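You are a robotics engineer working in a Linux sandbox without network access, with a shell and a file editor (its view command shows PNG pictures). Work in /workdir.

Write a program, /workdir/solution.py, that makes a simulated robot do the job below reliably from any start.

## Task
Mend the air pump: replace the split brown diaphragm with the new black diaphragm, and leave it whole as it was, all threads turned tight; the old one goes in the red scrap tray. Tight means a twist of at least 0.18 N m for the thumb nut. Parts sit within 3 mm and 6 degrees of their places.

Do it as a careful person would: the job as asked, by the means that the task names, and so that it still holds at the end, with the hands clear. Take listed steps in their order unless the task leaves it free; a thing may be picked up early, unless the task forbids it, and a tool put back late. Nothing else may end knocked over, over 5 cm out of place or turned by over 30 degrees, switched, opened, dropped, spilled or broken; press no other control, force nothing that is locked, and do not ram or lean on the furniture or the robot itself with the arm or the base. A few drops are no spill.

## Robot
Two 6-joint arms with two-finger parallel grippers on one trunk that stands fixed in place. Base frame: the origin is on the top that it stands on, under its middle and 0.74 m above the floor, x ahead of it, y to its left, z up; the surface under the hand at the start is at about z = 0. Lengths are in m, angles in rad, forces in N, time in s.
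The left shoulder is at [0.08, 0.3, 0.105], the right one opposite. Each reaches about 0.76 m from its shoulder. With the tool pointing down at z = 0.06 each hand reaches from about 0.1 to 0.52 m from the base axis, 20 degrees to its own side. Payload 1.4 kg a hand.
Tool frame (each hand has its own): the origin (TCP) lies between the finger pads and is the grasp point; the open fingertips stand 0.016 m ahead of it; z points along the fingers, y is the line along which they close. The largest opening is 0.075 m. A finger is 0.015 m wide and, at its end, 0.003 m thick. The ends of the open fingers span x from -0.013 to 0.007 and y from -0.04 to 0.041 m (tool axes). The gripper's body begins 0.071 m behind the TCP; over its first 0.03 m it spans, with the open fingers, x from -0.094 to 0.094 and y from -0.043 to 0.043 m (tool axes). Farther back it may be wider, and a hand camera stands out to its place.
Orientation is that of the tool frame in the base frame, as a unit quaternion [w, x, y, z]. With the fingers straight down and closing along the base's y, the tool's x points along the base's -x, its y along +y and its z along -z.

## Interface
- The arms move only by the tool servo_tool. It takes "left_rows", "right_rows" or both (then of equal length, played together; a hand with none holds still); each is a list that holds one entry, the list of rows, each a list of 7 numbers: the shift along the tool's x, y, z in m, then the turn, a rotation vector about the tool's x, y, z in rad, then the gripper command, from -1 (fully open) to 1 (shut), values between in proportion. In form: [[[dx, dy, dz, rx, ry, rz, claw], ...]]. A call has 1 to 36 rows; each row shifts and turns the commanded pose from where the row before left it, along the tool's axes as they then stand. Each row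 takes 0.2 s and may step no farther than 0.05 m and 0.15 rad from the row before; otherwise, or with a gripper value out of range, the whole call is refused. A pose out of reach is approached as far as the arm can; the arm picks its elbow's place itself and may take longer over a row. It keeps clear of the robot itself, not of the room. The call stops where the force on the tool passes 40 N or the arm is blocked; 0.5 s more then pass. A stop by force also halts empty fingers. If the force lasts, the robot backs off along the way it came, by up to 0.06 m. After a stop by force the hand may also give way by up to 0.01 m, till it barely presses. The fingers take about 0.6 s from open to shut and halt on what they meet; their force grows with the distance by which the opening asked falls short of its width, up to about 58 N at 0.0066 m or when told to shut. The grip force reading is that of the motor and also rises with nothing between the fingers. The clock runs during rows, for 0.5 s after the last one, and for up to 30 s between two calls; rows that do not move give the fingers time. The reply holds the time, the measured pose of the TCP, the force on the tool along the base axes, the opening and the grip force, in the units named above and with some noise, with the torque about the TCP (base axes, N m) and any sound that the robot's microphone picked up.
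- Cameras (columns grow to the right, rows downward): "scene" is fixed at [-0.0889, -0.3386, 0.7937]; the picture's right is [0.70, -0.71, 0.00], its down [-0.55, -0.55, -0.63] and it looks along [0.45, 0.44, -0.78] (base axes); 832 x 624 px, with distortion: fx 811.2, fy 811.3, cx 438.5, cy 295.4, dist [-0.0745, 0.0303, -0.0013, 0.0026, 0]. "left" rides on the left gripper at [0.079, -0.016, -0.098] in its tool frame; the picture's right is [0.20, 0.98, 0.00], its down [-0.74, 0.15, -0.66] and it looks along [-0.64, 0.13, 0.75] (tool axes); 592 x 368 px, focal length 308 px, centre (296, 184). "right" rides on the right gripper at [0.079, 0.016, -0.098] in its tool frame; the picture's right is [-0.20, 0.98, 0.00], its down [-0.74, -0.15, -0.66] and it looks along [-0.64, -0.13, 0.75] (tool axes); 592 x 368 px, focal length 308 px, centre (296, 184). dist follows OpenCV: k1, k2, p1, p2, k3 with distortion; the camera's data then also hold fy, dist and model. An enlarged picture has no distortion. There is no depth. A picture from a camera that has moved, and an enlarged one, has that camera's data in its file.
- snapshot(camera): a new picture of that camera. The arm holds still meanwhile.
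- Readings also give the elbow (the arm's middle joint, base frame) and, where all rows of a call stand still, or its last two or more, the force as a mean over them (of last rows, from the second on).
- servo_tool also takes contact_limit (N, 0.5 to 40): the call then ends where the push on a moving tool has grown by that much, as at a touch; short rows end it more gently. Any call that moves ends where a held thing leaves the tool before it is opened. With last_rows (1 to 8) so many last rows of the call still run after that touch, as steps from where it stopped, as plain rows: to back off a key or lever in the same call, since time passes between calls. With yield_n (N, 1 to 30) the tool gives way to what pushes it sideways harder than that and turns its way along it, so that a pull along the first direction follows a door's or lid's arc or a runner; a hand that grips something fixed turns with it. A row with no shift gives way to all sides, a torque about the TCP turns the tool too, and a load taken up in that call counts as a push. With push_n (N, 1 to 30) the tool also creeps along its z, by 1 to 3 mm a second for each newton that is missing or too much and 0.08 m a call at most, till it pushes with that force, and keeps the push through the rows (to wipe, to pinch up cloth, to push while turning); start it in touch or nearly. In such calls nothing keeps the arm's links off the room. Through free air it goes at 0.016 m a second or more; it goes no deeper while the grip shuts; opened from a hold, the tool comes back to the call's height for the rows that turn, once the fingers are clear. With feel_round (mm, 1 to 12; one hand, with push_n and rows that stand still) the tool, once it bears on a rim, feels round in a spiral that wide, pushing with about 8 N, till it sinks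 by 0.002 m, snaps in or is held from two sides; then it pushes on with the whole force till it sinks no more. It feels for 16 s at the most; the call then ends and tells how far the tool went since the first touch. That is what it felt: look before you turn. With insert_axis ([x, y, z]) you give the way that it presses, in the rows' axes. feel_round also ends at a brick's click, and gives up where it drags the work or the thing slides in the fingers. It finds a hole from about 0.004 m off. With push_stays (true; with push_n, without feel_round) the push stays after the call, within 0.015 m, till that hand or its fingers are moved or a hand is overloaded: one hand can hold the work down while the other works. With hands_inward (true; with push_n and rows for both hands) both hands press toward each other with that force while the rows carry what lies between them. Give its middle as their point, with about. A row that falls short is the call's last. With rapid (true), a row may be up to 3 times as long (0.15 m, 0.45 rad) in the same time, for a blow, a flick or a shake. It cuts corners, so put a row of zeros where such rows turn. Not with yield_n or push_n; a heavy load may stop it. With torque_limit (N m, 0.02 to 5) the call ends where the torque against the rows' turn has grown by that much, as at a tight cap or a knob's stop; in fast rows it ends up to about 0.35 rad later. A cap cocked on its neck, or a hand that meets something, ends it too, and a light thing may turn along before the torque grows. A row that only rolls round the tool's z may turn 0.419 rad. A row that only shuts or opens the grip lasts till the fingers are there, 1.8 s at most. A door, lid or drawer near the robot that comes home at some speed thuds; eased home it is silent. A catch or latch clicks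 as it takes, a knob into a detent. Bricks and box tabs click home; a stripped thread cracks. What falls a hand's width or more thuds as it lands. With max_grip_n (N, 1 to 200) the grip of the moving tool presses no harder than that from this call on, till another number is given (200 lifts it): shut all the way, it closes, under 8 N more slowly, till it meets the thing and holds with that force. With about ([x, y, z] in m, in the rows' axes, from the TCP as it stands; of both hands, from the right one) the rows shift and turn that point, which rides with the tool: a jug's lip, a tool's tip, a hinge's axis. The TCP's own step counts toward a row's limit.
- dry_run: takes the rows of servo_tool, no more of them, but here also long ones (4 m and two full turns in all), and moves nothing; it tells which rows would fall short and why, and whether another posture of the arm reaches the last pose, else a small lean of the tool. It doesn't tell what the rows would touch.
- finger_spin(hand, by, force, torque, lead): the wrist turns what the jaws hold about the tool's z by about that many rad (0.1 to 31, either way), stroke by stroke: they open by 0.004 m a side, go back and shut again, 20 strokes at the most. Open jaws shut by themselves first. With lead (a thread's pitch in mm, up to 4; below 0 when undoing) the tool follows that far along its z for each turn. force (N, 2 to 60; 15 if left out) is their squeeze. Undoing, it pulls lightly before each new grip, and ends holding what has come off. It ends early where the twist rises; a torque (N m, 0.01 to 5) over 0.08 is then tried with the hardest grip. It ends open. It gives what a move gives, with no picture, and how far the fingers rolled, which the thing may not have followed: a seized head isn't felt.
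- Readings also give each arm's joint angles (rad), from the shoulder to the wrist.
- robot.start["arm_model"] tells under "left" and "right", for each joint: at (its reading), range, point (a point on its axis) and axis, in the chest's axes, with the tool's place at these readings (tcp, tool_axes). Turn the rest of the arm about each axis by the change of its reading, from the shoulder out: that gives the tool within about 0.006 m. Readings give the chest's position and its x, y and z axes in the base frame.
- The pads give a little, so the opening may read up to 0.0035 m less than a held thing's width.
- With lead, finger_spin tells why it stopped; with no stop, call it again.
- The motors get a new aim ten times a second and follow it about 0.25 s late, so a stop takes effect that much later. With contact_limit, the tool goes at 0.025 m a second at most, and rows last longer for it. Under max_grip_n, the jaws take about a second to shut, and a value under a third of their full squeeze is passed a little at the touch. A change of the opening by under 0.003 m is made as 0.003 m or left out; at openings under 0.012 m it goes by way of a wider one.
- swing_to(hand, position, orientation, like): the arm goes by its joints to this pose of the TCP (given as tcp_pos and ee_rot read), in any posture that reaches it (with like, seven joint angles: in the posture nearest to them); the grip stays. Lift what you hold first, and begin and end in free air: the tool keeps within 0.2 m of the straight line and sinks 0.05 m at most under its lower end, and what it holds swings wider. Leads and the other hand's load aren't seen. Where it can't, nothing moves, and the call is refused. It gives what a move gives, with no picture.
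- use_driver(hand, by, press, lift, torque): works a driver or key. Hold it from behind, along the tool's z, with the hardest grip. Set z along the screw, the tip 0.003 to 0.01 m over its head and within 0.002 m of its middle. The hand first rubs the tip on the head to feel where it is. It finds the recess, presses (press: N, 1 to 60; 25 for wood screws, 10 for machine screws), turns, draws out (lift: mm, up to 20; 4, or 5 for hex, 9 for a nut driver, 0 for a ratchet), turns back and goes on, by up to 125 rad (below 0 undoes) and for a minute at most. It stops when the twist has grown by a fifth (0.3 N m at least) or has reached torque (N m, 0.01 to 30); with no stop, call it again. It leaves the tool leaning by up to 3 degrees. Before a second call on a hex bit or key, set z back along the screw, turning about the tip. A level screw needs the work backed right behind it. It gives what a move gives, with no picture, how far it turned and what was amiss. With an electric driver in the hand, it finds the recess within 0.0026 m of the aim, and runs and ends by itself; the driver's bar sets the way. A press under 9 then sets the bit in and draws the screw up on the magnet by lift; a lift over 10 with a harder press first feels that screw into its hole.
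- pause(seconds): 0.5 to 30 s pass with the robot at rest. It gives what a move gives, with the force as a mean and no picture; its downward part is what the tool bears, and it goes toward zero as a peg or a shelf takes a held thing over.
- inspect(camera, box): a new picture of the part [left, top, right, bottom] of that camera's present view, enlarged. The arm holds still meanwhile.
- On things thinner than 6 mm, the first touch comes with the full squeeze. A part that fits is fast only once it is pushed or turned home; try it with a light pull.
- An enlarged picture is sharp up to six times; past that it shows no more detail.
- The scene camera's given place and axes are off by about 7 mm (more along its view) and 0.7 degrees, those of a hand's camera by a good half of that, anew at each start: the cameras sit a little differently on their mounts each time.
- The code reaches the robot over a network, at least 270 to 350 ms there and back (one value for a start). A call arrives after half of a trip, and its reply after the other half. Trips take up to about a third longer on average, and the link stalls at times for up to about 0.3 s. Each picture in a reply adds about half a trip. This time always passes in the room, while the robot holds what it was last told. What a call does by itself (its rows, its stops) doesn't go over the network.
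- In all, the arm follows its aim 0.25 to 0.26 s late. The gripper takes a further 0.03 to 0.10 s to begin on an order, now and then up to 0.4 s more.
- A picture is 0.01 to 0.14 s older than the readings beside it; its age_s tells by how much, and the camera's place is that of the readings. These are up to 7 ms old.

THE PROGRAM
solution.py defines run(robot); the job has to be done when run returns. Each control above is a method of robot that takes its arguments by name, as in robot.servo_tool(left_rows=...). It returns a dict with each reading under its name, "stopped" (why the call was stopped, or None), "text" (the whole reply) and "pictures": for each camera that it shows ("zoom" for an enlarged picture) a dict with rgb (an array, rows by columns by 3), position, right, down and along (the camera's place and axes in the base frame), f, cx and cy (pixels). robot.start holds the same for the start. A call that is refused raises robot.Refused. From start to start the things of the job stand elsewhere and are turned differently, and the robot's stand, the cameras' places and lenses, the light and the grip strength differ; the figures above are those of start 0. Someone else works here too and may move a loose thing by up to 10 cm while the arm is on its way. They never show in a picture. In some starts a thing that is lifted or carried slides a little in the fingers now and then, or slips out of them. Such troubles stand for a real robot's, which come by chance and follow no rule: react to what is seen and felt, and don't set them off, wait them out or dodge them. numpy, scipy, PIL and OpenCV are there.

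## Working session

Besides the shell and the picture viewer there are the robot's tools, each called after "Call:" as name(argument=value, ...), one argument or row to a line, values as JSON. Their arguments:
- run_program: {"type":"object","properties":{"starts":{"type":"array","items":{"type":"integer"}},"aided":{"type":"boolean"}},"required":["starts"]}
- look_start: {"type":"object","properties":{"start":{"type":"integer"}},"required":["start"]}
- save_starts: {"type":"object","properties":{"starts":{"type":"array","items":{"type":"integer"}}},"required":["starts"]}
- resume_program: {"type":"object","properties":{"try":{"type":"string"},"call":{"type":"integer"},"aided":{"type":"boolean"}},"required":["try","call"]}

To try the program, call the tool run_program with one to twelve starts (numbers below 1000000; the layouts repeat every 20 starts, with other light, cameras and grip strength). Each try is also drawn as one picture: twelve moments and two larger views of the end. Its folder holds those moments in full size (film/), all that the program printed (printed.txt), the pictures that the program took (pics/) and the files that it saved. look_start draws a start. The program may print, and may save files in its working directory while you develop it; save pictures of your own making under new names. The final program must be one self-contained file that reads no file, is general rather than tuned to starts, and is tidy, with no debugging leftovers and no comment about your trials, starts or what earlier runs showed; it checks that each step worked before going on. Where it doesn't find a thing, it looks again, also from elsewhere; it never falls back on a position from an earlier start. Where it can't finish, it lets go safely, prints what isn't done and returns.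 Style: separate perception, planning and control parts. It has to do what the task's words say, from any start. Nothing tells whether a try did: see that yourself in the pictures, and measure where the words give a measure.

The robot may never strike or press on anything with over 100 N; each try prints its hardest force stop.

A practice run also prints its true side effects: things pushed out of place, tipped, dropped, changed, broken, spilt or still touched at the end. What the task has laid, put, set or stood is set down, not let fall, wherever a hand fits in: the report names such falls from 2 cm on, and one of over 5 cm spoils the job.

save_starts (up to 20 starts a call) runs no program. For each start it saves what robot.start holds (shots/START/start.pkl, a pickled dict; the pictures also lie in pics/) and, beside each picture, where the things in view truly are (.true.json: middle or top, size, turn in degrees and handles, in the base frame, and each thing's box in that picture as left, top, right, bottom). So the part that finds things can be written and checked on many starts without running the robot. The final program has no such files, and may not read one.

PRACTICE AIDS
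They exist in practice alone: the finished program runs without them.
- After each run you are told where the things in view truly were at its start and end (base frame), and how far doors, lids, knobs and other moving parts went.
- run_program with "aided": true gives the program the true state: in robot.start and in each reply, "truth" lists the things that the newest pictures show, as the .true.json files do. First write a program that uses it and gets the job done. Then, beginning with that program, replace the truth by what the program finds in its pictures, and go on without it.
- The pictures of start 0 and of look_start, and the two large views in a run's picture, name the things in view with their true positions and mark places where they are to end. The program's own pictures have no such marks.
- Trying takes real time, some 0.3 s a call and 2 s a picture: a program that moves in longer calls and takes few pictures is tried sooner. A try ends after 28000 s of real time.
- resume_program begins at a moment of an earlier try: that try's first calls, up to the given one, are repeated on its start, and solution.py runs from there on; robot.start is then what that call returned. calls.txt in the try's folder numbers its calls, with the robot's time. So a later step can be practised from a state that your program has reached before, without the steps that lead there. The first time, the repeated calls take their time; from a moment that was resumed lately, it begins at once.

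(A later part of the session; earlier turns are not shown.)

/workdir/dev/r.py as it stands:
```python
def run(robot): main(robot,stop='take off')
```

```bash
cd /workdir && cat src/45_plan.py src/42_clear.py
```

```text
# ======================================================================================
# Planning: where the hands look from, take the parts and put them
# ======================================================================================

PLAY = 16 * MM  # how much wider than a part the fingers open
HEADINGS = np.arange(24) * 15 * DEG
STANDS = (0, 0), (0.06, 0), (0.13, 0), (0, 0.1), (0, -0.1), (0.06, 0.15), (0.06, -0.15)
SIGHT = np.dstack([*np.mgrid[-0.8:0.8:7j, -0.55:0.25:5j], np.ones((7, 5))]).reshape(-1, 3)


def rest_pose(arm, board):
    """Drawn in, and swung outward as long as that keeps the hand near the board."""
    poses = [flat(*arm.base, azimuth * DEG * np.sign(arm.base[1])) @ pointing_down([0.22, 0, 0.175], 0, 22 * DEG)
             for azimuth in (45, 30, 15, 0)]
    return next((pose for pose in poses if board is not None and abs((inv(board) @ pose)[0, 3]) < 0.52), poses[-1])


def survey_poses(arm):
    """Poses from which the hand's camera looks over the top before the robot, to one side and the other."""
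    return [flat(*arm.base, -azimuth * DEG * np.sign(arm.base[1])) @ pointing_down([0.25, 0, 0.13], 0)
            for azimuth in (30, 0, 55, 15, 75)]


def outlook(arm, tool, board):
    """The share of the hand's picture that the board fills."""
    camera = inv(board) @ tool @ arm.mount
    rays = SIGHT @ camera[:3, :3].T
    ground = camera[:3, 3] + rays * camera[2, 3] / np.maximum(-rays[:, 2:], 1e-3)
    return (np.abs(ground[:, :2]) < BOARD_HALF).all(1).mean()


def awkwardness(arm, tool, board):
    """Grows as the hand leans, as it sees less of the grid, and near poses at which things have gone wrong."""
    mishaps = sum(np.exp(-np.sum((difference(tool, pose) / np.repeat([0.1, 0.6], 3)) ** 2)) for pose in arm.mishaps)
    return np.arccos(np.clip(-tool[2, 2], -1, 1)) / (20 * DEG) + 3 * max(0, 0.7 - outlook(arm, tool, board)) + mishaps


def in_sight(arm, body, tool, points):
    """The share of the points that the hand's camera has well within its picture, past the fingers and their load."""
    eye = arm.mount[:3, 3]
    rays = apply(inv(tool), points) - eye
    x, y, z = (rays @ arm.mount[:3, :3]).T
    return ((np.abs(x) < 0.85 * z) & (np.abs(y) < 0.55 * z) & (hits(eye, rays, body.shapes[1:]) > 1)).mean()


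def beside(arm, body, tool, points, obstacles):
    """The pose near this one from which the hand's camera sees most of the points."""
    shifts = product((-0.05, 0, 0.05, 0.1), (-0.12, -0.085, 0.085, 0.12))
    tools = [lifted(arm, body, tool @ flat(*shift), CRUISE) for shift in shifts]
    tools = [pose for pose in tools if pose is not None and headroom(body, pose, obstacles) > 5 * MM]
    return max(tools, default=tool,
               key=lambda pose: in_sight(arm, body, pose, points) - 2 * norm(difference(pose, tool)[:3]))


def vantages(arm, body, point, board, obstacles, back):
    """The best pose from which the hand's camera sees a point, and the best one that looks from another side."""
    options, patch = [], point + Cylinder.spokes(HEADINGS[::6]) * 0.015
    shapes = [shape for obstacle in obstacles for shape in obstacle.shapes]
    for heading, (farther, aside) in product(HEADINGS, STANDS):
        tool = pointing_down(point - rot(UP * heading) @ [back + farther, aside, 0], heading)
        tool = lifted(arm, body, tool, CRUISE + 0.01) if 0.13 < norm((tool[:3, 3] - arm.base)[:2]) < 0.6 else None
        if tool is not None and in_sight(arm, body, tool, patch) == 1:
            eye = (tool @ arm.mount)[:3, 3]
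            hidden = (hits(eye, patch - eye, shapes) < 1).mean()
            options.append((awkwardness(arm, tool, board) + 12 * np.hypot(farther, aside) + 2 * hidden, tool))
    tools, sides = [], []
    for _, tool in sorted(options, key=lambda option: option[0]):
        side = unit(((tool @ arm.mount)[:3, 3] - point)[:2])
        if len(tools) < 2 and all(side @ other < 0.5 for other in sides) and headroom(body, tool, obstacles) > 10 * MM:
            tools, sides = tools + [tool], sides + [side]
    return tools


def grasp_of(pinch, lean, heading=0.0):
    """A part's pose in the frame of a tool that pinches it at a point without the fingertips passing its underside."""
    beyond = 7 * MM
    if abs(lean) < 60 * DEG:
        beyond = min(beyond, (pinch[2] - 2 * MM - 4 * MM * abs(np.sin(lean))) / np.cos(lean))
    return inv(pointing_down(pinch, heading, lean) @ flat(z=beyond - FINGERTIP))


def is_upright(pose):
    return tilt_of(pose) < 10 * DEG


def grasps_of(part, pose, pinch):
    if not is_upright(pose) and not part.period:
        leans = tilt_of(pose) + np.array([-50, -43, -35, -30, -20, -8, 0, 12, 25, 30, 35, 41, 48]) * DEG
        return [flat(yaw=roll * DEG) @ grasp_of(pinch, sign * lean) for sign in (1, -1) for lean in leans
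                for roll in ((0, -25, 25) if lean > 155 * DEG else (0,))]
    return [grasp_of(pinch, lean * DEG, heading) for lean in (0, 6, -6, 12, -12, 19, -19, 27, -27)
            for heading in ((0, np.pi) if part.period else (0,))]


def spins(part, pose):
    """The poses that are as good as this one; a tilted round part is taken with the fingers closing level."""
    if part.period:
        return [pose]
    level = np.arctan2(pose[2, 1], pose[2, 0])
    return [pose @ flat(yaw=yaw) for yaw in (HEADINGS if abs(pose[2, 2]) > 0.985 else (level, level + np.pi))]


@dataclass
class Goal:
    """Poses of a part, with costs, and how far above them it comes straight down; `suits` may rule some out."""
    options: list
    rise: float = 0.025
    suits: object = None


@dataclass
class Reach:
    """A hand's pose at a part's pose."""
    cost: float
    pose: np.ndarray
    tool: np.ndarray


def choose(arm, part, grasp, goal, board, obstacles, slack=0.0):
    """The best of a goal's poses that the hand can come down to with this grasp, or to within `slack` above it."""
    body, best = gripper(arm.side, int(min(part.kind.width + PLAY, OPEN) / MM)), None
    reaches = [Reach(cost, pose, pose @ inv(grasp)) for cost, pose in goal.options]
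    reaches = [reach for reach in reaches if reach.tool[2, 2] < -0.6 and norm(reach.tool[:3, 3] - arm.base) < 0.62]
    for reach in reaches:
        reach.cost += awkwardness(arm, reach.tool, board)
    for reach in sorted(reaches, key=lambda reach: reach.cost):
        if best and reach.cost > best.cost:
            break
        room = arm.room(raised(reach.tool, goal.rise))
        room = min(room, arm.room(reach.tool)) if room > 0 else room
        reach.cost += 8 * max(0, 0.15 - room)
        if room > 0 and (not best or reach.cost < best.cost):
            heights = slack, goal.rise / 2, goal.rise
            clear = all(headroom(body, raised(reach.tool, dz), obstacles) > 0 for dz in heights)
            if clear and (not goal.suits or goal.suits(reach.pose)):
                best = reach
    return best


def pick_rise(part):
    return 0.03 if part.sits is None else max(0.03, part.kind.rise)


def seat_goal(bench, part):
    return Goal([(0, pose) for pose in spins(part, bench.pump.pose @ part.seat)], part.kind.rise)


def tray_goal(bench, part):
    spots = [(np.hypot(x, y) / 20, bench.tray.pose @ flat(x * MM, y * MM, 7 * MM))
             for x, y in product((-12, 0, 12), repeat=2)]
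    return Goal([(cost, pose) for cost, spot in spots for pose in spins(part, spot)], 0.03)


def parking_cost(bench, part, pose, things):
    """How badly a place suits a part that is to wait there; infinite if it is off the board or close to something."""
    footprint = apply(pose, part.kind.footprint)
    gap = things.query(footprint[:, :2])[0].min()
    rim = (BOARD_HALF - np.abs(apply(inv(bench.board), footprint)[:, :2])).min()
    if gap < 0.02 or rim < 0.005:
        return np.inf
    apart = norm(pose[:2, 3] - bench.pump.pose[:2, 3])
    return 60 * max(0, 0.05 - gap) + 30 * max(0, 0.03 - rim) + 15 * max(0, 0.15 - apart) + apart


def parking_goal(bench, part, users):
    """Free places on the board that these arms reach well; the strip that both reach is left for handing over."""
    things, options = cKDTree(edge_points(bench.others(part))[:, :2]), []
    spots = apply(bench.board, list(product(np.linspace(-0.27, 0.27, 19), np.linspace(-0.11, 0.11, 9), [BOARD_TOP])))
    for spot in spots[bench.levels(spots, part) < BOARD_TOP + 1 * MM]:
        spans = [norm(spot - arm.base) for arm in users]
        if max(spans) < 0.52 and min(spans) > 0.16:
            extra = 12 * max(0, max(spans) - 0.3) + 8 * max(0, 0.14 - abs(spot[1]))
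            poses = [flat(*spot, yaw) for yaw in HEADINGS[::2] + yaw_of(bench.board)]
            costs = [parking_cost(bench, part, pose, things) for pose in (poses[:6] if part.period else poses[:1])]
            options += [(costs[k % len(costs)] + extra, pose) for k, pose in enumerate(poses)]
    return Goal(sorted((option for option in options if option[0] < np.inf), key=lambda option: option[0])[:240])


def righting_goal(parking, part, arm, grasp, board, obstacles):
    """Parking places, with a round part turned so far upright that it settles on its base.

    If the hand cannot lean that far with this grasp, the part is laid where it can be taken square to its axis.
    """
    def can_be_taken(pose):
        goal = Goal([(0, spun) for spun in spins(part, pose)], 0.04)
        grasps = (grasp_of(part.kind.pinch, side * (tilt_of(pose) - LEANS[-side])) for side in LEANS)
        return any(choose(arm, part, square, goal, board, obstacles) for square in grasps)

    def lying(tilt):
        pose = part.resting(np.sign(lean) * tilt)
        return [(cost + tilt / (6 * DEG), spot @ pose) for cost, spot in parking.options[:120]]

    lean = np.arctan2(grasp[2, 0], -grasp[2, 2])
    tilts = np.unique(np.maximum(abs(lean) - LEANS[1 if lean > 0 else -1] * np.array([1, 0.87, 0.7, 0.4, 0]), 0))
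    if tilts[0] > part.kind.tipping:
        return Goal(lying(max(tilts[0], part.kind.fallen)), suits=can_be_taken)
    return Goal([option for tilt in tilts[tilts <= part.kind.tipping] for option in lying(tilt)])


@dataclass
class Transfer:
    cost: float
    arm: Arm
    grasp: np.ndarray
    pick: Reach


def plan_transfers(arms, part, pinch, goal_for, bench, obstacles, current):
    """The hands and grasps that serve for taking a part and bringing it to its goal, the best first."""
    poses, transfers = spins(part, bench.pose_of(part)), []
    places = {arm: Goal([(0.4 * (arm is not current), pose) for pose in poses], pick_rise(part)) for arm in arms}
    picks = [(arm, grasp, choose(arm, part, grasp, places[arm], bench.board, obstacles))
             for arm in arms for grasp in grasps_of(part, poses[0], pinch)]
    for arm, grasp, pick in sorted((entry for entry in picks if entry[2]), key=lambda entry: entry[2].cost):
        while transfers and transfers[0].cost < pick.cost:
            yield transfers.pop(0)
        if place := choose(arm, part, grasp, goal_for(arm, grasp), bench.board, obstacles):
            insort(transfers, Transfer(pick.cost + place.cost, arm, grasp, pick), key=lambda plan: plan.cost)
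    yield from transfers


# ======================================================================================
# Planning: keeping clear
# ======================================================================================

AMPLE = 0.03
CRUISE = 0.095
LEANS = {1: 50 * DEG, -1: 35 * DEG}  # how far the hand can lean, onto its camera or onto its back, just over a top


class Hull(Wire):
    """The convex solid through some rectangles (x0, x1, y0, y1, z), in millimetres."""

    def __init__(self, *rectangles):
        rings = MM * np.array([[(x0, y0, z), (x1, y0, z), (x1, y1, z), (x0, y1, z)]
                               for x0, x1, y0, y1, z in rectangles])
        corners = rings.reshape(-1, 3)
        super().__init__([*zip(corners, corners[4:]), *zip(corners, np.roll(rings, 1, 1).reshape(-1, 3))])
        planes = np.unique(ConvexHull(corners).equations.round(9), axis=0)
        self.normals, self.offsets = planes[:, :3], -planes[:, 3]


class Solid:
    """Convex shapes with points on their edges."""

    def __init__(self, shapes, step=6 * MM):
        self.shapes = [shape for shape in shapes if shape.normals is not None]
        self.points = edge_points(self.shapes, step)
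        self.low, self.high = self.points.min(0) - AMPLE, self.points.max(0) + AMPLE

    def distances(self, points):
        near, result = ((points > self.low) & (points < self.high)).all(1), np.full(len(points), np.inf)
        if near.any():
            result[near] = np.min([(points[near] @ shape.normals.T - shape.offsets).max(1) for shape in self.shapes], 0)
        return result


@cache
def gripper(side, gap_mm):
    """The hand's shapes, of which the first is its camera."""
    half, camera = gap_mm / 2, -16 if side == "left" else 16
    shapes = [Hull(*((8, x, camera - 14, camera + 14, z) for x, z in ((79, -83), (94, -100), (79, -118))))]
    sections = (-4.5, 5.5, 3, 16), (-29, 6, 7.5, -12), (-91, 6, 19, -48), (-91, 7, 26, -71)
    for sign in (-1, 1):
        tip, knee, heel, root = ((back, front, sign * half, sign * (half + thickness), z)
                                 for back, front, thickness, z in sections)
        shapes += [Hull(tip, knee), Hull(knee, heel, root)]
    width = max(43, half + 26)
    return Solid(shapes + [Box((-94, -width, -101), (8, width, -71)), Box((-82, -38, -215), (-6, 38, -101))])


def headroom(body, tool, obstacles):
    """The room round a hand's body, beyond a margin that grows away from the fingertips."""
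    def margins(points):
        return 0.05 * norm(points - UP * FINGERTIP, axis=1)

    points, margin = apply(tool, body.points), margins(body.points)
    room = min(AMPLE, (points[:, 2] - margin).min())
    for obstacle in obstacles:
        if (obstacle.low < points.max(0)).all() and (obstacle.high > points.min(0)).all():
            theirs = apply(inv(tool), obstacle.points)
            room = min(room, (obstacle.distances(points) - margin).min())
            room = min(room, (body.distances(theirs) - margins(theirs)).min())
    return room


def surroundings(bench, arms, *left_out):
    """The board, the leaflet that leans back behind it, the robot's feet and the things on the board."""
    leaflet = Hull((-300, 300, 160, 400, 0), (-300, 300, 350, 400, 265))
    feet = [placed([Box((-42, -110, 0), (42, 110, 50)), Cylinder(0, 59, 0, 170)], flat(*arm.base)) for arm in arms]
    return ([Solid(placed([shape], bench.board), 0.1) for shape in (*BOARD, leaflet)]
            + [Solid(shapes, 0.02) for shapes in feet + [[Cylinder(0, 62, 0, 150)]]]
            + [Solid(shapes) for shapes in bench.things(*left_out)])


def lifted(arm, body, tool, height):
    """The pose raised till the body is above a height, off the arm's foot, and leaned outward as far as that needs."""
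    radial, axis = rot(UP * arm.azimuth(tool[:3, 3])).T[:2] * [[1], [-1]]
    tool = flat(*radial * max(0, 0.22 - radial @ (apply(tool, WRIST) - arm.base))) @ tool
    for lean in np.arange(0, 60, 3) * DEG:
        pose = nudged(tool, np.r_[ZERO, axis * lean])
        pose = raised(pose, max(0, height - apply(pose, body.points)[:, 2].min()))
        if arm.room(pose) > 0:
            return pose
    return None


def route(arm, body, start, goal, obstacles):
    """The legs of a clear way, if any, each a list of poses: straight on if it is short, else up, across and down."""
    tight = min(5 * MM, headroom(body, start, obstacles), headroom(body, goal, obstacles)) - 2 * MM
    twist, direct = difference(start, goal), between(start, goal, 0.015, 0.1)
    if norm(twist[:3]) < 0.07 and norm(twist[3:]) < 0.6:
        if all(headroom(body, pose, obstacles) > tight and arm.room(pose) > -0.04 for pose in direct):
            return [direct]
    for height in CRUISE + np.arange(5) * 0.02:
        a, b = (lifted(arm, body, pose, height) for pose in (start, goal))
        if a is not None and b is not None:
            legs = between(start, a, 0.02, 0.12), arm.swing(a, b), between(b, goal, 0.02, 0.12)
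            if all(headroom(body, pose, obstacles) > tight for leg in legs for pose in leg):
                return legs
    return None
```

```bash
cd /workdir && cat src/30_parts.py src/50_hand.py
```

```text
# ======================================================================================
# Perception: the parts, in millimetres, each with its origin under its middle
# ======================================================================================

BLACK = (-5.0, -0.95), (-0.15, 0.15), (-0.16, 0.22)
BLUE = (-3.0, -0.15), (-0.5, -0.08), (0.05, 0.45)
BRASS = (-2.6, 0.3), (0.05, 0.55), (-2.5, -0.55)
BROWN = (-3.0, -0.25), (0.19, 0.6), (-0.45, -0.03)
RED = (-2.4, 0.2), (0.45, 2.0), (-0.3, 0.25)
TAN = (-3.0, -0.3), (0.13, 0.48), (-0.62, -0.2)

BLOCK = [Box((-77.5, -27.7, 0), (77.5, 27.7, 21))]
STUDS = [Cylinder(x, 3, 22, 66) for x in (-66, 66)] + [Cylinder(x, 2, 67) for x in (-66, 66)]
STUD = [Cylinder(0, 3, 1, 8), Cylinder(0, 2, 9)]
WORKS = [Cylinder(-44, 6, 22, 38), Cylinder(-44, 2.7, 38, 48), Box((22, -19, 22), (52, 19, 30)),
         Box((27, -10, 30), (47, 10, 34))]
BOSS = [Cylinder(-12, 10.5, 22, 29.5), Cylinder(-12, 9.1, 31)]
CUP = [Cylinder(0, 13.9, 0, 12), Cylinder(0, 10.5, 0), Cylinder(0, 2.5, 14, 25), Cylinder(0, 1.5, 26)]
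BAR = [Box((-50, -9, 0), (30, 9, 8)), Cylinder(-41, 3.3, 8), Cylinder(-9, 3.3, 8)]
MAGNET = [Box((30, -9, 0), (50, 9, 9))]
HOOD = [Box((-77.7, -27.9, 0), (77.7, 27.9, 35.6)), Cylinder(-66, 3.7, 36), Cylinder(66, 3.7, 36)]
KNOB = [Cylinder(0, 7.5, 0, 5), Cylinder(0, 12.4, 5, 16), Cylinder(0, 3.1, 16)]
WALL = [Box((41.5, -44, 0), (44, 44, 21), sharp=False), Wire(np.array([[(44, -34, 21), (44, 34, 21)]]) * MM)]
DISH = sum((placed(WALL, flat(yaw=k * np.pi / 2)) for k in range(4)), [Box((-42, -42, 0), (42, 42, 4), sharp=False)])


@dataclass(eq=False)
class Kind:
    """How a part looks and how it is handled."""
    patches: dict  # its shapes by colour; the first colour is the one that is searched for
    period: float  # the turn after which it looks the same again; 0 if it is round
    tilts: tuple = (0,)  # at which it may lie
    pinch: tuple = (0, 0, 0)  # the point between the pads
    width: float = 0
    grip: float = 0
    entry: float = 0  # the height over its seat at which its holes meet their pins
    rise: float = 0  # the height over its seat at which it is clear of the pump
    slants: tuple = ((0, 0),)  # the rolls and pitches, in degrees, at which it may be propped on something
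    spares: tuple = ()  # other points, as x and z in millimetres, at which it can be pinched where room is short
    tipping: float = 0  # the tilt from which a round part still settles on its base
    fallen: float = 0  # the tilt at which it comes to lie otherwise

    @cached_property
    def footprint(self):
        return np.unique(edge_points(sum(self.patches.values(), []), 0.012).round(3) * [1, 1, 0], axis=0)


NUT = Kind({BRASS: KNOB}, 0, (0, 46 * DEG, 90 * DEG, np.pi), (0, 0, 10.5 * MM), 25 * MM, 30, 9 * MM, 22 * MM,
           spares=((0, 7),), tipping=28 * DEG, fallen=90 * DEG)
COVER = Kind({BROWN: HOOD}, np.pi, (0,), (0, 0, 20 * MM), 56 * MM, 20, 12 * MM, 54 * MM,
             ((0, 0), (0, 18), (0, -18), (25, 0), (-25, 0), (55, 0), (-55, 0), (90, 0)), ((0, 31), (30, 24), (-30, 24)))
LEVER = Kind({BLACK: MAGNET, None: BAR}, 2 * np.pi, (0,), (15 * MM, 0, 4 * MM), 18 * MM, 20, 11 * MM, 35 * MM,
             ((0, 0), (0, 14), (0, -14), (0, 30), (0, -30)), ((-2, 4), (36, 4), (-22, 4)))
NEW = Kind({BLACK: CUP}, 0, (0, 28 * DEG, 90 * DEG, 131 * DEG), (0, 0, 6 * MM), 28 * MM, 15, 9 * MM, 35 * MM,
           spares=((0, 2), (0, -1)), tipping=64 * DEG, fallen=131 * DEG)
OLD = replace(NEW, patches={TAN: CUP})
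TRAY = Kind({RED: DISH}, np.pi / 2)
CHASSIS = Kind({BLUE: BLOCK}, 2 * np.pi)


class Part:
    """A thing that lies at a pose, sits on the pump, or is in a hand.

    `seat` is its place on the pump and `sits` where it is there, both in the pump's frame. A part is `lost` while its
    pose is only a guess, and `astray` from when it gets lost till it is set down again.
    """

    def __init__(self, name, kind, seat=None, sits=False):
        self.name, self.kind, self.seat = name, kind, seat
        self.pose, self.sits, self.lost, self.astray = None, seat if sits else None, not sits, False

    @property
    def patches(self):
        return self.kind.patches

    @property
    def shapes(self):
        return [shape for shapes in self.kind.patches.values() for shape in shapes]

    @property
    def period(self):
        return self.kind.period

    def place(self, pose):
        """Takes a new pose, or among those that look the same the one that is turned least from the last."""
        if self.period and self.pose is not None:
            pose = pose @ flat(yaw=-self.period * np.round(wrap(yaw_of(pose) - yaw_of(self.pose)) / self.period))
        self.pose, self.sits, self.lost = pose, None, False

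    def resting(self, tilt=0.0):
        """Its pose when it lies over the origin."""
        pose = frame(rot([0, tilt, 0]))
        return raised(pose, -apply(pose, edge_points(self.shapes))[:, 2].min())


class Bench:
    """What is known of the board and the things on it."""

    def __init__(self):
        self.board = None
        self.nuts = [Part(f"thumb nut {k}", NUT, flat(x * MM, 0, 58 * MM), sits=True) for k, x in ((1, -66), (2, 66))]
        self.cover = Part("cover", COVER, flat(z=22 * MM), sits=True)
        self.lever = Part("lever", LEVER, flat(-3 * MM, 0, 38 * MM), sits=True)
        self.old = Part("old diaphragm", OLD, flat(-12 * MM, 0, 22 * MM), sits=True)
        self.new = Part("new diaphragm", NEW, self.old.seat)
        self.tray = Part("scrap tray", TRAY)
        self.pump = Pump(self)
        self.parts = [self.pump, self.tray, *self.nuts, self.cover, self.lever, self.old, self.new]

    def pose_of(self, part):
        return part.pose if part.sits is None else self.pump.pose @ part.sits

    def loose(self, *left_out):
        """The other things whose places are known; what sits on the pump counts with it."""
        return [part for part in self.parts if part not in left_out and part.sits is None and not part.lost]

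    def things(self, *left_out):
        return [placed(part.shapes_without(left_out) if part is self.pump else part.shapes, part.pose)
                for part in self.loose(*left_out)]

    def others(self, *left_out):
        return [shape for shapes in self.things(*left_out) for shape in shapes]

    def twins(self, part):
        """The shapes that have a part's colour but belong to other things."""
        known = self.loose(part) + self.pump.members([part]) * (not self.pump.lost and part is not self.pump)
        return [shape for other in known for colour in set(other.kind.patches) & set(part.patches) - {None}
                for shape in placed(other.kind.patches[colour], self.pose_of(other))]

    def levels(self, points, *left_out):
        """The heights of what lies under these points."""
        eye = points.mean(0) + 20 * UP
        first = hits(eye, points * [1, 1, 0] - eye, placed(BOARD, self.board) + self.others(*left_out))
        return eye[2] * (1 - np.minimum(first, 1))


class Pump(Part):
    """The chassis with whatever sits on it; the nuts, which go up and down, do not count as its edges."""

    def __init__(self, bench):
        super().__init__("pump", CHASSIS)
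        self.bench = bench

    @property
    def closed(self):
        return self.bench.cover.sits is not None

    @property
    def patches(self):
        return {BROWN: placed(HOOD, self.bench.cover.sits)} if self.closed else self.kind.patches

    @property
    def period(self):
        return np.pi if self.closed else self.kind.period

    @property
    def shapes(self):
        return self.shapes_without(())

    def place(self, pose):
        """Where it turns out that its coil is at the other end, the outer parts keep their places in the room."""
        before = self.pose
        super().place(pose)
        if before is not None and self.pose[:3, 0] @ before[:3, 0] < 0:
            for part in (*self.bench.nuts, self.bench.cover):
                part.seat = flat(yaw=np.pi) @ part.seat

    def members(self, left_out):
        """The parts on the pump that are not hidden under the cover."""
        bench = self.bench
        inner = [bench.lever, bench.old, bench.new] if not self.closed or bench.cover in left_out else []
        return [part for part in (*bench.nuts, bench.cover, *inner) if part.sits is not None and part not in left_out]

    def shapes_without(self, left_out):
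        members, shapes = self.members(left_out), BLOCK + STUDS
        if self.bench.cover not in members:
            shapes = shapes + WORKS + (BOSS if self.bench.old.sits is None and self.bench.new.sits is None else [])
        return shapes + [shape for part in members for shape in placed(part.shapes, part.sits, part.kind is not NUT)]


# ======================================================================================
# Control: one hand
# ======================================================================================

class Hand(Arm):
    """Moves one hand by true poses, and looks with its camera."""

    def __init__(self, robot, side):
        super().__init__(side, robot.start)
        self.robot, self.reply = robot, robot.start
        self.claw, self.aim, self.heard = -1.0, None, ""
        self.given_mount, self.looks = inv(self.read) @ View(robot.start["pictures"][side]).given, 1
        self.mount, self.mounted, self.calibrated, self.grey = self.given_mount, False, False, np.float32([4.9, 0, 0])
        self.load, self.grasp, self.first_grasp, self.partner = None, None, None, None

    def reading(self, name):
        return np.array(self.reply[f"{self.side}_{name}"])

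    @property
    def read(self):
        w, x, y, z = self.reading("ee_rot")
        return frame(Rotation.from_quat([x, y, z, w]).as_matrix(), self.reading("tcp_pos"))

    @property
    def pose(self):
        return self.error.true(self.read)

    @property
    def gap(self):
        return float(self.reading("finger_gap"))

    @property
    def empty(self):
        return gripper(self.side, int(self.gap / MM))

    @property
    def body(self):
        return Solid(self.empty.shapes + placed(self.load.shapes, self.grasp)) if self.load else self.empty

    def mask(self, view, margin):
        """The pixels of this hand's view that the two grippers cover."""
        other = placed(self.partner.empty.shapes, self.partner.pose)
        return finger_mask(view, self.gap, margin) | view.mask(clouds(other))

    def picture(self):
        """A picture that is posed by the arm's model."""
        view = View(self.robot.snapshot(camera=self.side)["pictures"][self.side])
        self.looks += 1
        scatter = difference(self.given_mount, inv(self.read) @ view.given)
        self.given_mount = nudged(self.given_mount, np.clip(scatter, -0.002, 0.002) / min(self.looks, 20))
        read = view.given @ inv(self.given_mount)
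        view.pose, view.mount, view.gap = self.error.true(read) @ self.mount, self.mount, self.gap
        doubt = self.error.doubt(read) + np.diag([1.5 * MM] * 3 + [0.008] * 3) ** 2
        view.doubt = carried(doubt, view.eye - view.tool[:3, 3])
        view.covered = self.mask(view, 3)
        return view

    def learn(self, view):
        doubt = carried(view.doubt, view.tool[:3, 3] - view.eye)
        self.error.learn(view.given @ inv(self.given_mount), view.tool, doubt)
        self.base = self.error.base()

    def measure_mount(self):
        """Finds how the camera truly sits from pictures of the fingers; returns whether they showed well enough."""
        views = []
        for gap in (20 * MM, 45 * MM, OPEN):
            self.open(gap)
            views.append(self.picture())
        mount, support = fit_mount(views, self.given_mount)
        self.mounted = support > 0.4
        self.mount = mount if self.mounted else self.mount
        return self.mounted

    def look(self, board):
        """A picture whose pose is taken from the grid where that shows; the arm's model learns from it."""
        view = self.picture()
        if register(view, board) and self.aim is None:
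            self.learn(view)
        self.grey = view.balance(board, self.grey)
        if self.load:
            self.load.pose = view.tool @ self.grasp
        return view

    def close_up(self, view, points):
        """An enlarged picture of what lies round these points, posed like the view just taken."""
        uv = view.project(points)
        half = np.clip(0.65 * (np.ptp(uv, axis=0) / view.size).max(), 0.12, 0.5) * view.size
        middle = np.clip((uv.min(0) + uv.max(0)) / 2, half, view.size - half)
        box = [int(value) for value in np.r_[middle - half, middle + half]]
        zoom = View(self.robot.inspect(camera=self.side, box=box)["pictures"]["zoom"])
        zoom.pose, zoom.grey = view.pose @ inv(view.given) @ zoom.given, view.grey
        zoom.mount = inv(view.tool) @ zoom.pose
        zoom.covered = self.mask(zoom, int(2 * zoom.f / view.f))
        return zoom

    def rows(self, reads, start=None, limits=(0.045, 0.14)):
        """Rows through poses as they read."""
        rows, here = [], self.read if start is None else start
        for read in reads:
            for pose in between(here, read, *limits):
                step = inv(here) @ pose
                rows.append([float(value) for value in (*step[:3, 3], *rotvec(step[:3, :3]), self.claw)])
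                here = pose
        return rows

    def rows_along(self, legs, start=None):
        """Rows through legs of true poses, with a halt between the legs."""
        here, rows = self.read if start is None else start, []
        for leg in legs:
            reads = [self.error.read(pose) for pose in leg]
            rows += self.still(bool(rows)) + self.rows(reads, here)
            here = reads[-1]
        return rows

    def way_to(self, tool):
        """Long rows, for a dry run, that swing over a pose and come down to it."""
        swing = self.swing(self.pose, raised(tool, 0.05))
        poses = [swing[int(k)] for k in np.linspace(0, len(swing) - 1, 9)[1:]] + between(swing[-1], tool, 0.02, 1)
        return self.rows([self.error.read(pose) for pose in poses], limits=(1, 3))

    def is_barred_from(self, tool):
        """Asks the robot whether it would keep the hand from a pose, so as to stay clear of its own body."""
        return "robot's body" in self.robot.dry_run(**{f"{self.side}_rows": [self.way_to(tool)]})["text"]

    def still(self, count=1):
        return [[0.0] * 6 + [float(self.claw)]] * count

    def send(self, rows, **options):
        """Plays rows; returns why they were stopped, if they were."""
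        for first in range(0, len(rows), 36):
            self.reply = self.robot.servo_tool(**{f"{self.side}_rows": [rows[first:first + 36]]}, **options)
            self.heard += " ".join(line for line in self.reply["text"].splitlines() if "heard" in line)
            if self.load and (self.gap < 6 * MM or "left the tool" in (self.reply["stopped"] or "")):
                raise Lost(self.load, f"has slipped out of the {self.side} hand")
            if self.reply["stopped"]:
                return self.reply["stopped"]
        return None

    def follow(self, legs, tolerance=5 * MM):
        """Goes along legs of poses, corrects what is left beyond the tolerance and makes sure of being there."""
        target = legs[-1][-1]
        for _ in range(4):
            stopped = self.send(self.rows_along(legs))
            off = difference(self.pose, target)
            left = max(norm(off[:3]), 0.05 * norm(off[3:]))
            blocked = stopped or left > 0.06 or left > 0.025 and norm(self.reading("ft_force")) > 10
            if blocked or left < tolerance:
                break
            legs = [between(self.pose, target, 0.01, 0.1)]
        if blocked or left > tolerance + 3 * MM:
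            self.mishaps.append(target)
            raise Trouble(f"the {self.side} hand does not get to its place ({stopped or 'it falls short'})")

    def move(self, target, tolerance=5 * MM, step=0.012):
        self.follow([between(self.pose, target, step, 0.1)], tolerance)

    def sink(self, depth, step=4 * MM):
        """Goes straight down, whether or not something stops the hand on the way."""
        self.send(self.rows_along([between(self.pose, raised(self.pose, -depth), step, 0.1)]))

    def turn(self, pivot, angle, rise=0.0, **options):
        """Turns about the vertical through a point in one quick stroke; returns why that was stopped, if it was."""
        start, shares = self.pose, np.linspace(0, 1, int(abs(angle) / (17 * DEG)) + 2)[1:]
        reads = [self.error.read(raised(about(pivot, UP * angle * share) @ start, rise * share)) for share in shares]
        return self.send(self.rows(reads, limits=(0.1, 0.4)), rapid=True, **options)

    def exert(self, force=ZERO, point=ZERO, at=None):
        """Loads the joints so that the tool, held where it is or at a read pose, exerts this force at a point."""
        aim = self.kinematics.loaded(self.read if at is None else at, force, point)
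        start, self.aim = self.read if self.aim is None else self.aim, aim
        return self.send(self.rows([aim], start, (8 * MM, 0.05)) + self.still(2))

    def relax(self):
        if self.aim is not None:
            self.exert()
            self.aim = None

    def open(self, gap):
        self.claw, self.load = 1 - 2 * min(gap, OPEN) / OPEN, None
        self.send(self.still())

    def shut(self, force):
        self.claw = 1.0
        self.send(self.still(), max_grip_n=force)
```

```bash
cd /workdir && python3 lint.py; awk 'length>120' src/*.py | head; cat build.sh res.sh all.sh; cat dev/80_dev.py; cat dev/full.py; (time ./all.sh) 2>&1 | tail -30
```

```text
unused globals []
unused attrs []
unknown attrs []
lines 2598 over 120: 0
#!/bin/bash
# ./build.sh            -> final solution.py from src/
# ./build.sh dev/x.py.. -> src + dev extras
cd /workdir
if [ $# -eq 0 ]; then cat src/*.py > solution.py; else cat src/*.py dev/80_dev.py "$@" > solution.py; fi
python3 -c "import ast;ast.parse(open('solution.py').read())" && wc -l solution.py
#!/bin/bash
# res.sh RUN_startS STEP [stop] : build a dev solution resuming at that checkpoint; prints the call number
cd /workdir; d=$(ls -d /workdir/runs/${1}* | tail -1)
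echo "def run(robot): main(robot,resume='$d/step$2.ck',stop=${3:-99})" > dev/r.py; ./build.sh dev/r.py $4
echo $(basename $d) call $(grep "=== STEP $2 " $d/trace.txt | head -1 | awk '{print $1}')
#!/bin/bash
cd /workdir; (python3 hs.py 0 1 2 3 4 5 6 7 8 9 > /tmp/a.txt 2>&1 &  python3 hs.py 10 11 12 13 14 15 16 17 18 19 > /tmp/b.txt 2>&1; wait); cat /tmp/a.txt /tmp/b.txt | cut -c1-220


# ---------------------------------------------------------------- dev only
import copyreg, pickle, time, os, sys, traceback
np.set_printoptions(precision=2, suppress=True, linewidth=200)
SC=np.array([1e3,1e3,1e3,57.3,57.3,57.3])
def pad(): _print('.'+' '*2500+'.')
def ypr(T): return np.round(Rotation.from_matrix(T[:3,:3]@np.diag([-1.,1,-1])).as_euler('ZYX',degrees=True),1)
def ps(T): return f"({T[0,3]*1e3:.1f},{T[1,3]*1e3:.1f},{T[2,3]*1e3:.1f}) y{yaw_of(T)/DEG:.1f} t{tilt_of(T)/DEG:.1f}"
class G: n=0; k=0; stop=999; depth=0; truth=None; t0=time.time(); out=open('trace.txt','w'); last=None; reg=True; time=0
def say(*a): _print(f"{G.n:4d} {'  '*G.depth}"+' '.join(str(x) for x in a),file=G.out,flush=True)
def extra(r): return [l[:260] for l in r['text'].split('\n') if not l.startswith(('left_','right_','time','chest','left joints','right joints'))]
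class Counting:
    def __init__(s,robot): s.__dict__.update(robot=robot,start=robot.start,Refused=robot.Refused)
    def __getattr__(s,k):
        f=getattr(s.robot,k)
        def g(*a,**kw):
            G.n+=1; r=f(*a,**kw); G.last=r; G.time=r.get('time',G.time)
            if k=='servo_tool':
                side='left' if 'left_rows' in kw else 'right'; x=extra(r)
                say(f"> {side[0]} {len(kw[side+'_rows'][0])}r",*[f'{a}={b}' for a,b in kw.items() if 'rows' not in a],np.round(np.array(r[side+'_tcp_pos'])*1e3,1),'F',np.array(r[side+'_ft_force']),'Mz',r[side+'_wrist_torque'][2],'gap',round(r[side+'_finger_gap']*1e3,1),r['stopped'] or '',x or '')
            elif k=='dry_run': say('> dry',r['text'][:110])
            if r.get('truth'): G.truth=r['truth']
            return r
        return g
def desc(x):
    if isinstance(x,Part): return x.name
    if isinstance(x,Hand): return x.side
    if isinstance(x,np.ndarray) and x.shape==(4,4): return ps(x)
    if isinstance(x,np.ndarray) and x.shape==(3,): return str(np.round(x*1e3))
    if isinstance(x,Sighting): return f"L{x.likeness:.2f} S{x.support:.2f} n{x.found:.0f} v{x.shown:.2f} {'' if x.good else 'BAD '}{ps(x.pose)}"
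    if isinstance(x,(bool,float,int,str,type(None),np.floating,np.bool_)): return str(x)[:8]
    if isinstance(x,Reach): return f'reach c{x.cost:.1f} {ps(x.pose)} tool{ypr(x.tool)}'
    if isinstance(x,Transfer): return f'transfer {x.arm.side} c{x.cost:.1f} {desc(x.pick)}'
    if isinstance(x,Strokes): return f'strokes {x.arm.side} c{x.cost:.1f} {x.low/DEG:.0f}..{x.high/DEG:.0f} lean{np.arccos(-x.grasp[2,2])/DEG:.0f}'
    if isinstance(x,Hold): return f'hold {x.arm.side} {x.spot*1e3} {ypr(x.tool)}'
    return ''
def trace(owner,name,enter=True):
    f=globals()[name] if owner is None else getattr(owner,name)
    def g(*a,**k):
        args=' '.join(d for d in map(desc,a) if d); t=time.process_time()
        if enter: say(name,args)
        G.depth+=1
        try: r=f(*a,**k)
        finally: G.depth-=1
        if not enter or desc(r) not in('','None'): say('=' if enter else name,'' if enter else args,'->',desc(r),f'[{time.process_time()-t:.1f}s]' if time.process_time()-t>1 else '')
        return r
    globals().__setitem__(name,g) if owner is None else setattr(owner,name,g)
RAW={n:globals()[n] for n in 'search leads sight_again sight_seated sight_held sight_stud fit_mount register find_board intruder'.split()}
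for n in 'examine approach pick set_down park fetch line_up engage let_go unscrew lift_nut twist look_inside hold_down pull_off push_home start_nut make_safe feel_height'.split():
    trace(next(c for c in (Station,Handling,Job) if n in c.__dict__),n)
trace(Handling,'plan',False); trace(Handling,'reach_for',False); trace(Job,'fits_both',False)
def tag(v): v.n=G.n; return v
def vmeta(v): return dict(n=v.n,f=v.f,centre=v.centre,given=v.given,pose=v.pose,grey=v.grey,mount=v.mount,covered=cv2.imencode('.png',v.covered)[1])
def snap(bench): return dict(board=bench.board,parts={p.name:dict(pose=p.pose,sits=p.sits,seat=p.seat,lost=p.lost,astray=p.astray) for p in bench.parts})
def record(kind,views,part,bench,**more):
    with open('events.pkl','ab') as f: pickle.dump(dict(kind=kind,views=[vmeta(v) for v in views],part=part.name,bench=bench and snap(bench),truth=G.truth,n=G.n,**more),f)
_picture,_look,_close=Hand.picture,Hand.look,Hand.close_up
def register(view,board): G.reg=RAW['register'](view,board); return G.reg
def find_board(view): r=RAW['find_board'](view); say('find_board',G.reg,desc(r)); return r
def look(h,board):
    before=h.pose; v=_look(h,board); say('look',h.side,'' if G.reg else 'UNREG',np.round(v.tool[:3,3]*1e3,1),ypr(v.tool),'innov',np.round(difference(before,v.tool)*SC,1),*(['load',np.round(difference(h.load.seat,inv(G.bench.pump.pose)@h.load.pose)*SC,1)[:3]] if h.load else [])); return v
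def sight_again(views,part,bench):
    record('confirm',views,part,bench); x=RAW['sight_again'](views,part,bench); y=x or Sighting(Likeness(views,part,bench),part.pose)
    say('confirm',part.name,desc(y),'d',np.round(difference(part.pose,y.pose)*SC,1)[[0,1,5]]); return x
def search(views,part,bench): record('search',views,part,bench); return RAW['search'](views,part,bench)
def leads(view,part,bench):
    record('leads',[view],part,bench); t=time.process_time(); r=RAW['leads'](view,part,bench); say('leads',part.name,'@',view.n,[(round(float(s),2),*np.round(p*1e3).astype(int).tolist()) for s,p in r],f'[{time.process_time()-t:.1f}s]'); return r
def sight_seated(views,part,bench):
    record('seated',views,part,bench); r=RAW['sight_seated'](views,part,bench)
    say('seated',part.name,*([f"L{r.likeness:.2f} S{r.support:.2f} n{r.found:.0f}",np.round(difference(part.seat,inv(bench.pump.pose)@r.pose)*SC,1)] if r else ['NONE']))
    return r
def sight_held(views,part,tool,grasp,gap,slipped):
    if not slipped: record('held',views,part,None,tool=tool,grasp=grasp,gap=gap)
    r=RAW['sight_held'](views,part,tool,grasp,gap,slipped); d=np.round(difference(np.eye(4),inv(tool)@r.pose)*SC,1)[[0,1,2,4]]; t=f"L{r.likeness:.2f} S{r.support:.2f} n{r.found:.0f}{'' if r.good else ' BAD'} {d}"
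    if slipped: say('held',part.name,f'gap{gap*1e3:.1f}',np.round(grasp[:3,3]*1e3,1),G.steady,'| slip',t)
    G.steady=t; return r
def sight_stud(views,nut,bench):
    record('stud',views,nut,bench); r=RAW['sight_stud'](views,nut,bench); say('stud',r[:3,3]*1e3,'same' if r is nut.seat else ''); return r
def fit_mount(views,given): r=RAW['fit_mount'](views,given); say('mount',r[0][:3,3]*1e3,given[:3,3]*1e3,round(r[1],2)); return r
for n in 'search plan_strokes pump_stays_down'.split(): trace(None,n,False)
Hand.picture,Hand.look,Hand.close_up=(lambda h: tag(_picture(h))),look,(lambda h,v,p: tag(_close(h,v,p)))
class P(pickle.Pickler):
    def persistent_id(s,o):
        if isinstance(o,type) and globals().get(o.__name__) is o and o.__module__==P.__module__: return o.__name__
        if isinstance(o,Kind): return next(k for k,v in globals().items() if v is o)
        if isinstance(o,Counting): return 'ROBOT'
    def reducer_override(s,o):
        if type(o).__module__==P.__module__ and not isinstance(o,type) and hasattr(o,'__dict__'):
            d=dict(o.__dict__)
            if isinstance(o,View): d={k:v for k,v in d.items() if k not in('tones','gradients')}; d['matches']={}
            if isinstance(o,Hand): d['reply']={a:b for a,b in o.reply.items() if a!='pictures'}
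            if isinstance(o,Job): d['tests_stood']=list(o.tests_stood.items()); d['idle_twists']=list(o.idle_twists.values()); d['recent']=o.recent if any(p.lost for p in o.bench.parts) else []
            return copyreg._reconstructor,(type(o),object,None),d
        return NotImplemented
class Stop(Exception): pass
_attempt=Job.attempt
def attempt(job,action):
    if isinstance(action,partial) and action.func.__name__=='do':
        if (G.stop in action.args[0].name if isinstance(G.stop,str) else G.k>=G.stop): raise Stop
        P(open(f'step{G.k}.ck','wb')).dump((G.n,job)); say('=== STEP',G.k,action.args[0].name,f'| real {time.time()-G.t0:.0f}s cpu {time.process_time():.0f}s sim {G.time:.0f}s'); G.k+=1
    return _attempt(job,action)
Job.attempt=attempt
def main(robot,resume=None,stop=999,hook=None):
    robot=globals()['ROBOT']=Counting(robot); G.stop=stop
    try:
        if resume:
            G.n,job=load(resume); G.k=int(resume.split('step')[1][:-3]); job.tests_stood=Counter(dict(job.tests_stood)); job.idle_twists=dict(zip(job.hands,job.idle_twists))
        else: job=Job(robot)
        G.bench=job.bench
        if hook: hook(job)
        try: job.work()
        except Stop: pass
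        undone=[s.name for s in job.steps()]
        job.finish(); say('=== END','DONE' if not undone else 'UNDONE '+undone[0],f'real {time.time()-G.t0:.0f}s cpu {time.process_time():.0f}s sim {G.time:.0f}s')
    except Exception: say('CRASH',traceback.format_exc()); _print('CRASH')

_print=print
def print(*a,**k):
    if 'file' not in k and a and str(a[0]).startswith('Trouble'): say('!!!',*a)
    else: _print(*a,**k)
def load(path):
    class U(pickle.Unpickler):
        def persistent_load(s,n): return globals()[n]
    return U(open(path,'rb')).load()
def run(robot): main(robot)
0 ok 34s picks 7 
1 ok 34s picks 7 
2 ok 33s picks 7 
3 ok 33s picks 7 
4 ok 33s picks 7 
5 ok 39s picks 8 
6 ok 36s picks 8 
7 ok 36s picks 7 
8 ok 36s picks 7 
9 ok 41s picks 8 
10 ok 33s picks 7 
11 ok 44s picks 9 
12 ok 28s picks 7 
13 ok 46s picks 9 
14 ok 33s picks 7 
15 ok 34s picks 7 
16 ok 36s picks 7 
17 ok 35s picks 7 
18 ok 36s picks 7 
19 ok 32s picks 7 

real	5m57.316s
user	11m46.283s
sys	0m0.233s
```

```bash
cd /workdir && ./res.sh 056_start60 7 && ls runs | tail -5
```

```text
2724 solution.py
056_start60 call 170
056_start73
056_start76
056_start78
056_start79
057_start66
```

Call:
resume_program(
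  try="056_start60",
  call=170,
  aided=true,
)

```text
start 60: the program ran to its end; ended at 984 s after 250 calls; force stops 0; side effects: none; picture: runs/058_start60/film.png
truly, at the start (base frame, m): air pump chassis middle [0.308, 0.07, 0.043], turned -110.0 degrees; air pump cover middle [0.308, 0.07, 0.049], turned -110.0 degrees; new black diaphragm middle [0.266, 0.217, 0.022], turned -105.0 degrees; thumb nut middle [0.33, 0.132, 0.075], turned -110.0 degrees; thumb nut middle [0.285, 0.008, 0.075], turned -110.0 degrees; scrap top [0.29, -0.181, 0.013], turned -92.0 degrees; red scrap tray middle [0.29, -0.181, 0.02], turned -92.0 degrees; orange towel middle [0.439, 0.519, 0.022], its own corners [[0.529, 0.53, 0.003], [0.446, 0.619, 0.003], [0.355, 0.63, 0.022], [0.358, 0.391, 0.005]], 30% lying open; grey project board middle [0.358, 0.032, 0.005], turned -92.0 degrees; air pump leaflet middle [0.638, 0.029, 0.133], turned -93.0 degrees; cream laundry basket middle [0.59, -0.685, 0.045], turned 90.0 degrees
truly, at the end (base frame, m): air pump chassis middle [0.307, 0.07, 0.043], turned -110.0 degrees; air pump cover middle [0.307, 0.07, 0.049], turned -110.0 degrees; new black diaphragm middle [0.266, 0.217, 0.022], turned -105.0 degrees; thumb nut middle [0.329, 0.132, 0.075], turned -110.0 degrees; thumb nut middle [0.327, 0.286, 0.017], turned -119.0 degrees; scrap top [0.29, -0.181, 0.013], turned -92.0 degrees; orange towel middle [0.439, 0.519, 0.022], its own corners [[0.529, 0.53, 0.003], [0.446, 0.619, 0.003], [0.355, 0.63, 0.022], [0.358, 0.391, 0.005]], 30% lying open; folded teal t-shirt middle [0.179, -0.719, 0.029], turned -89.0 degrees; folded teal t-shirt middle [0.196, -0.714, 0.009], turned -91.0 degrees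; red scrap tray middle [0.29, -0.181, 0.02], turned -92.0 degrees
```

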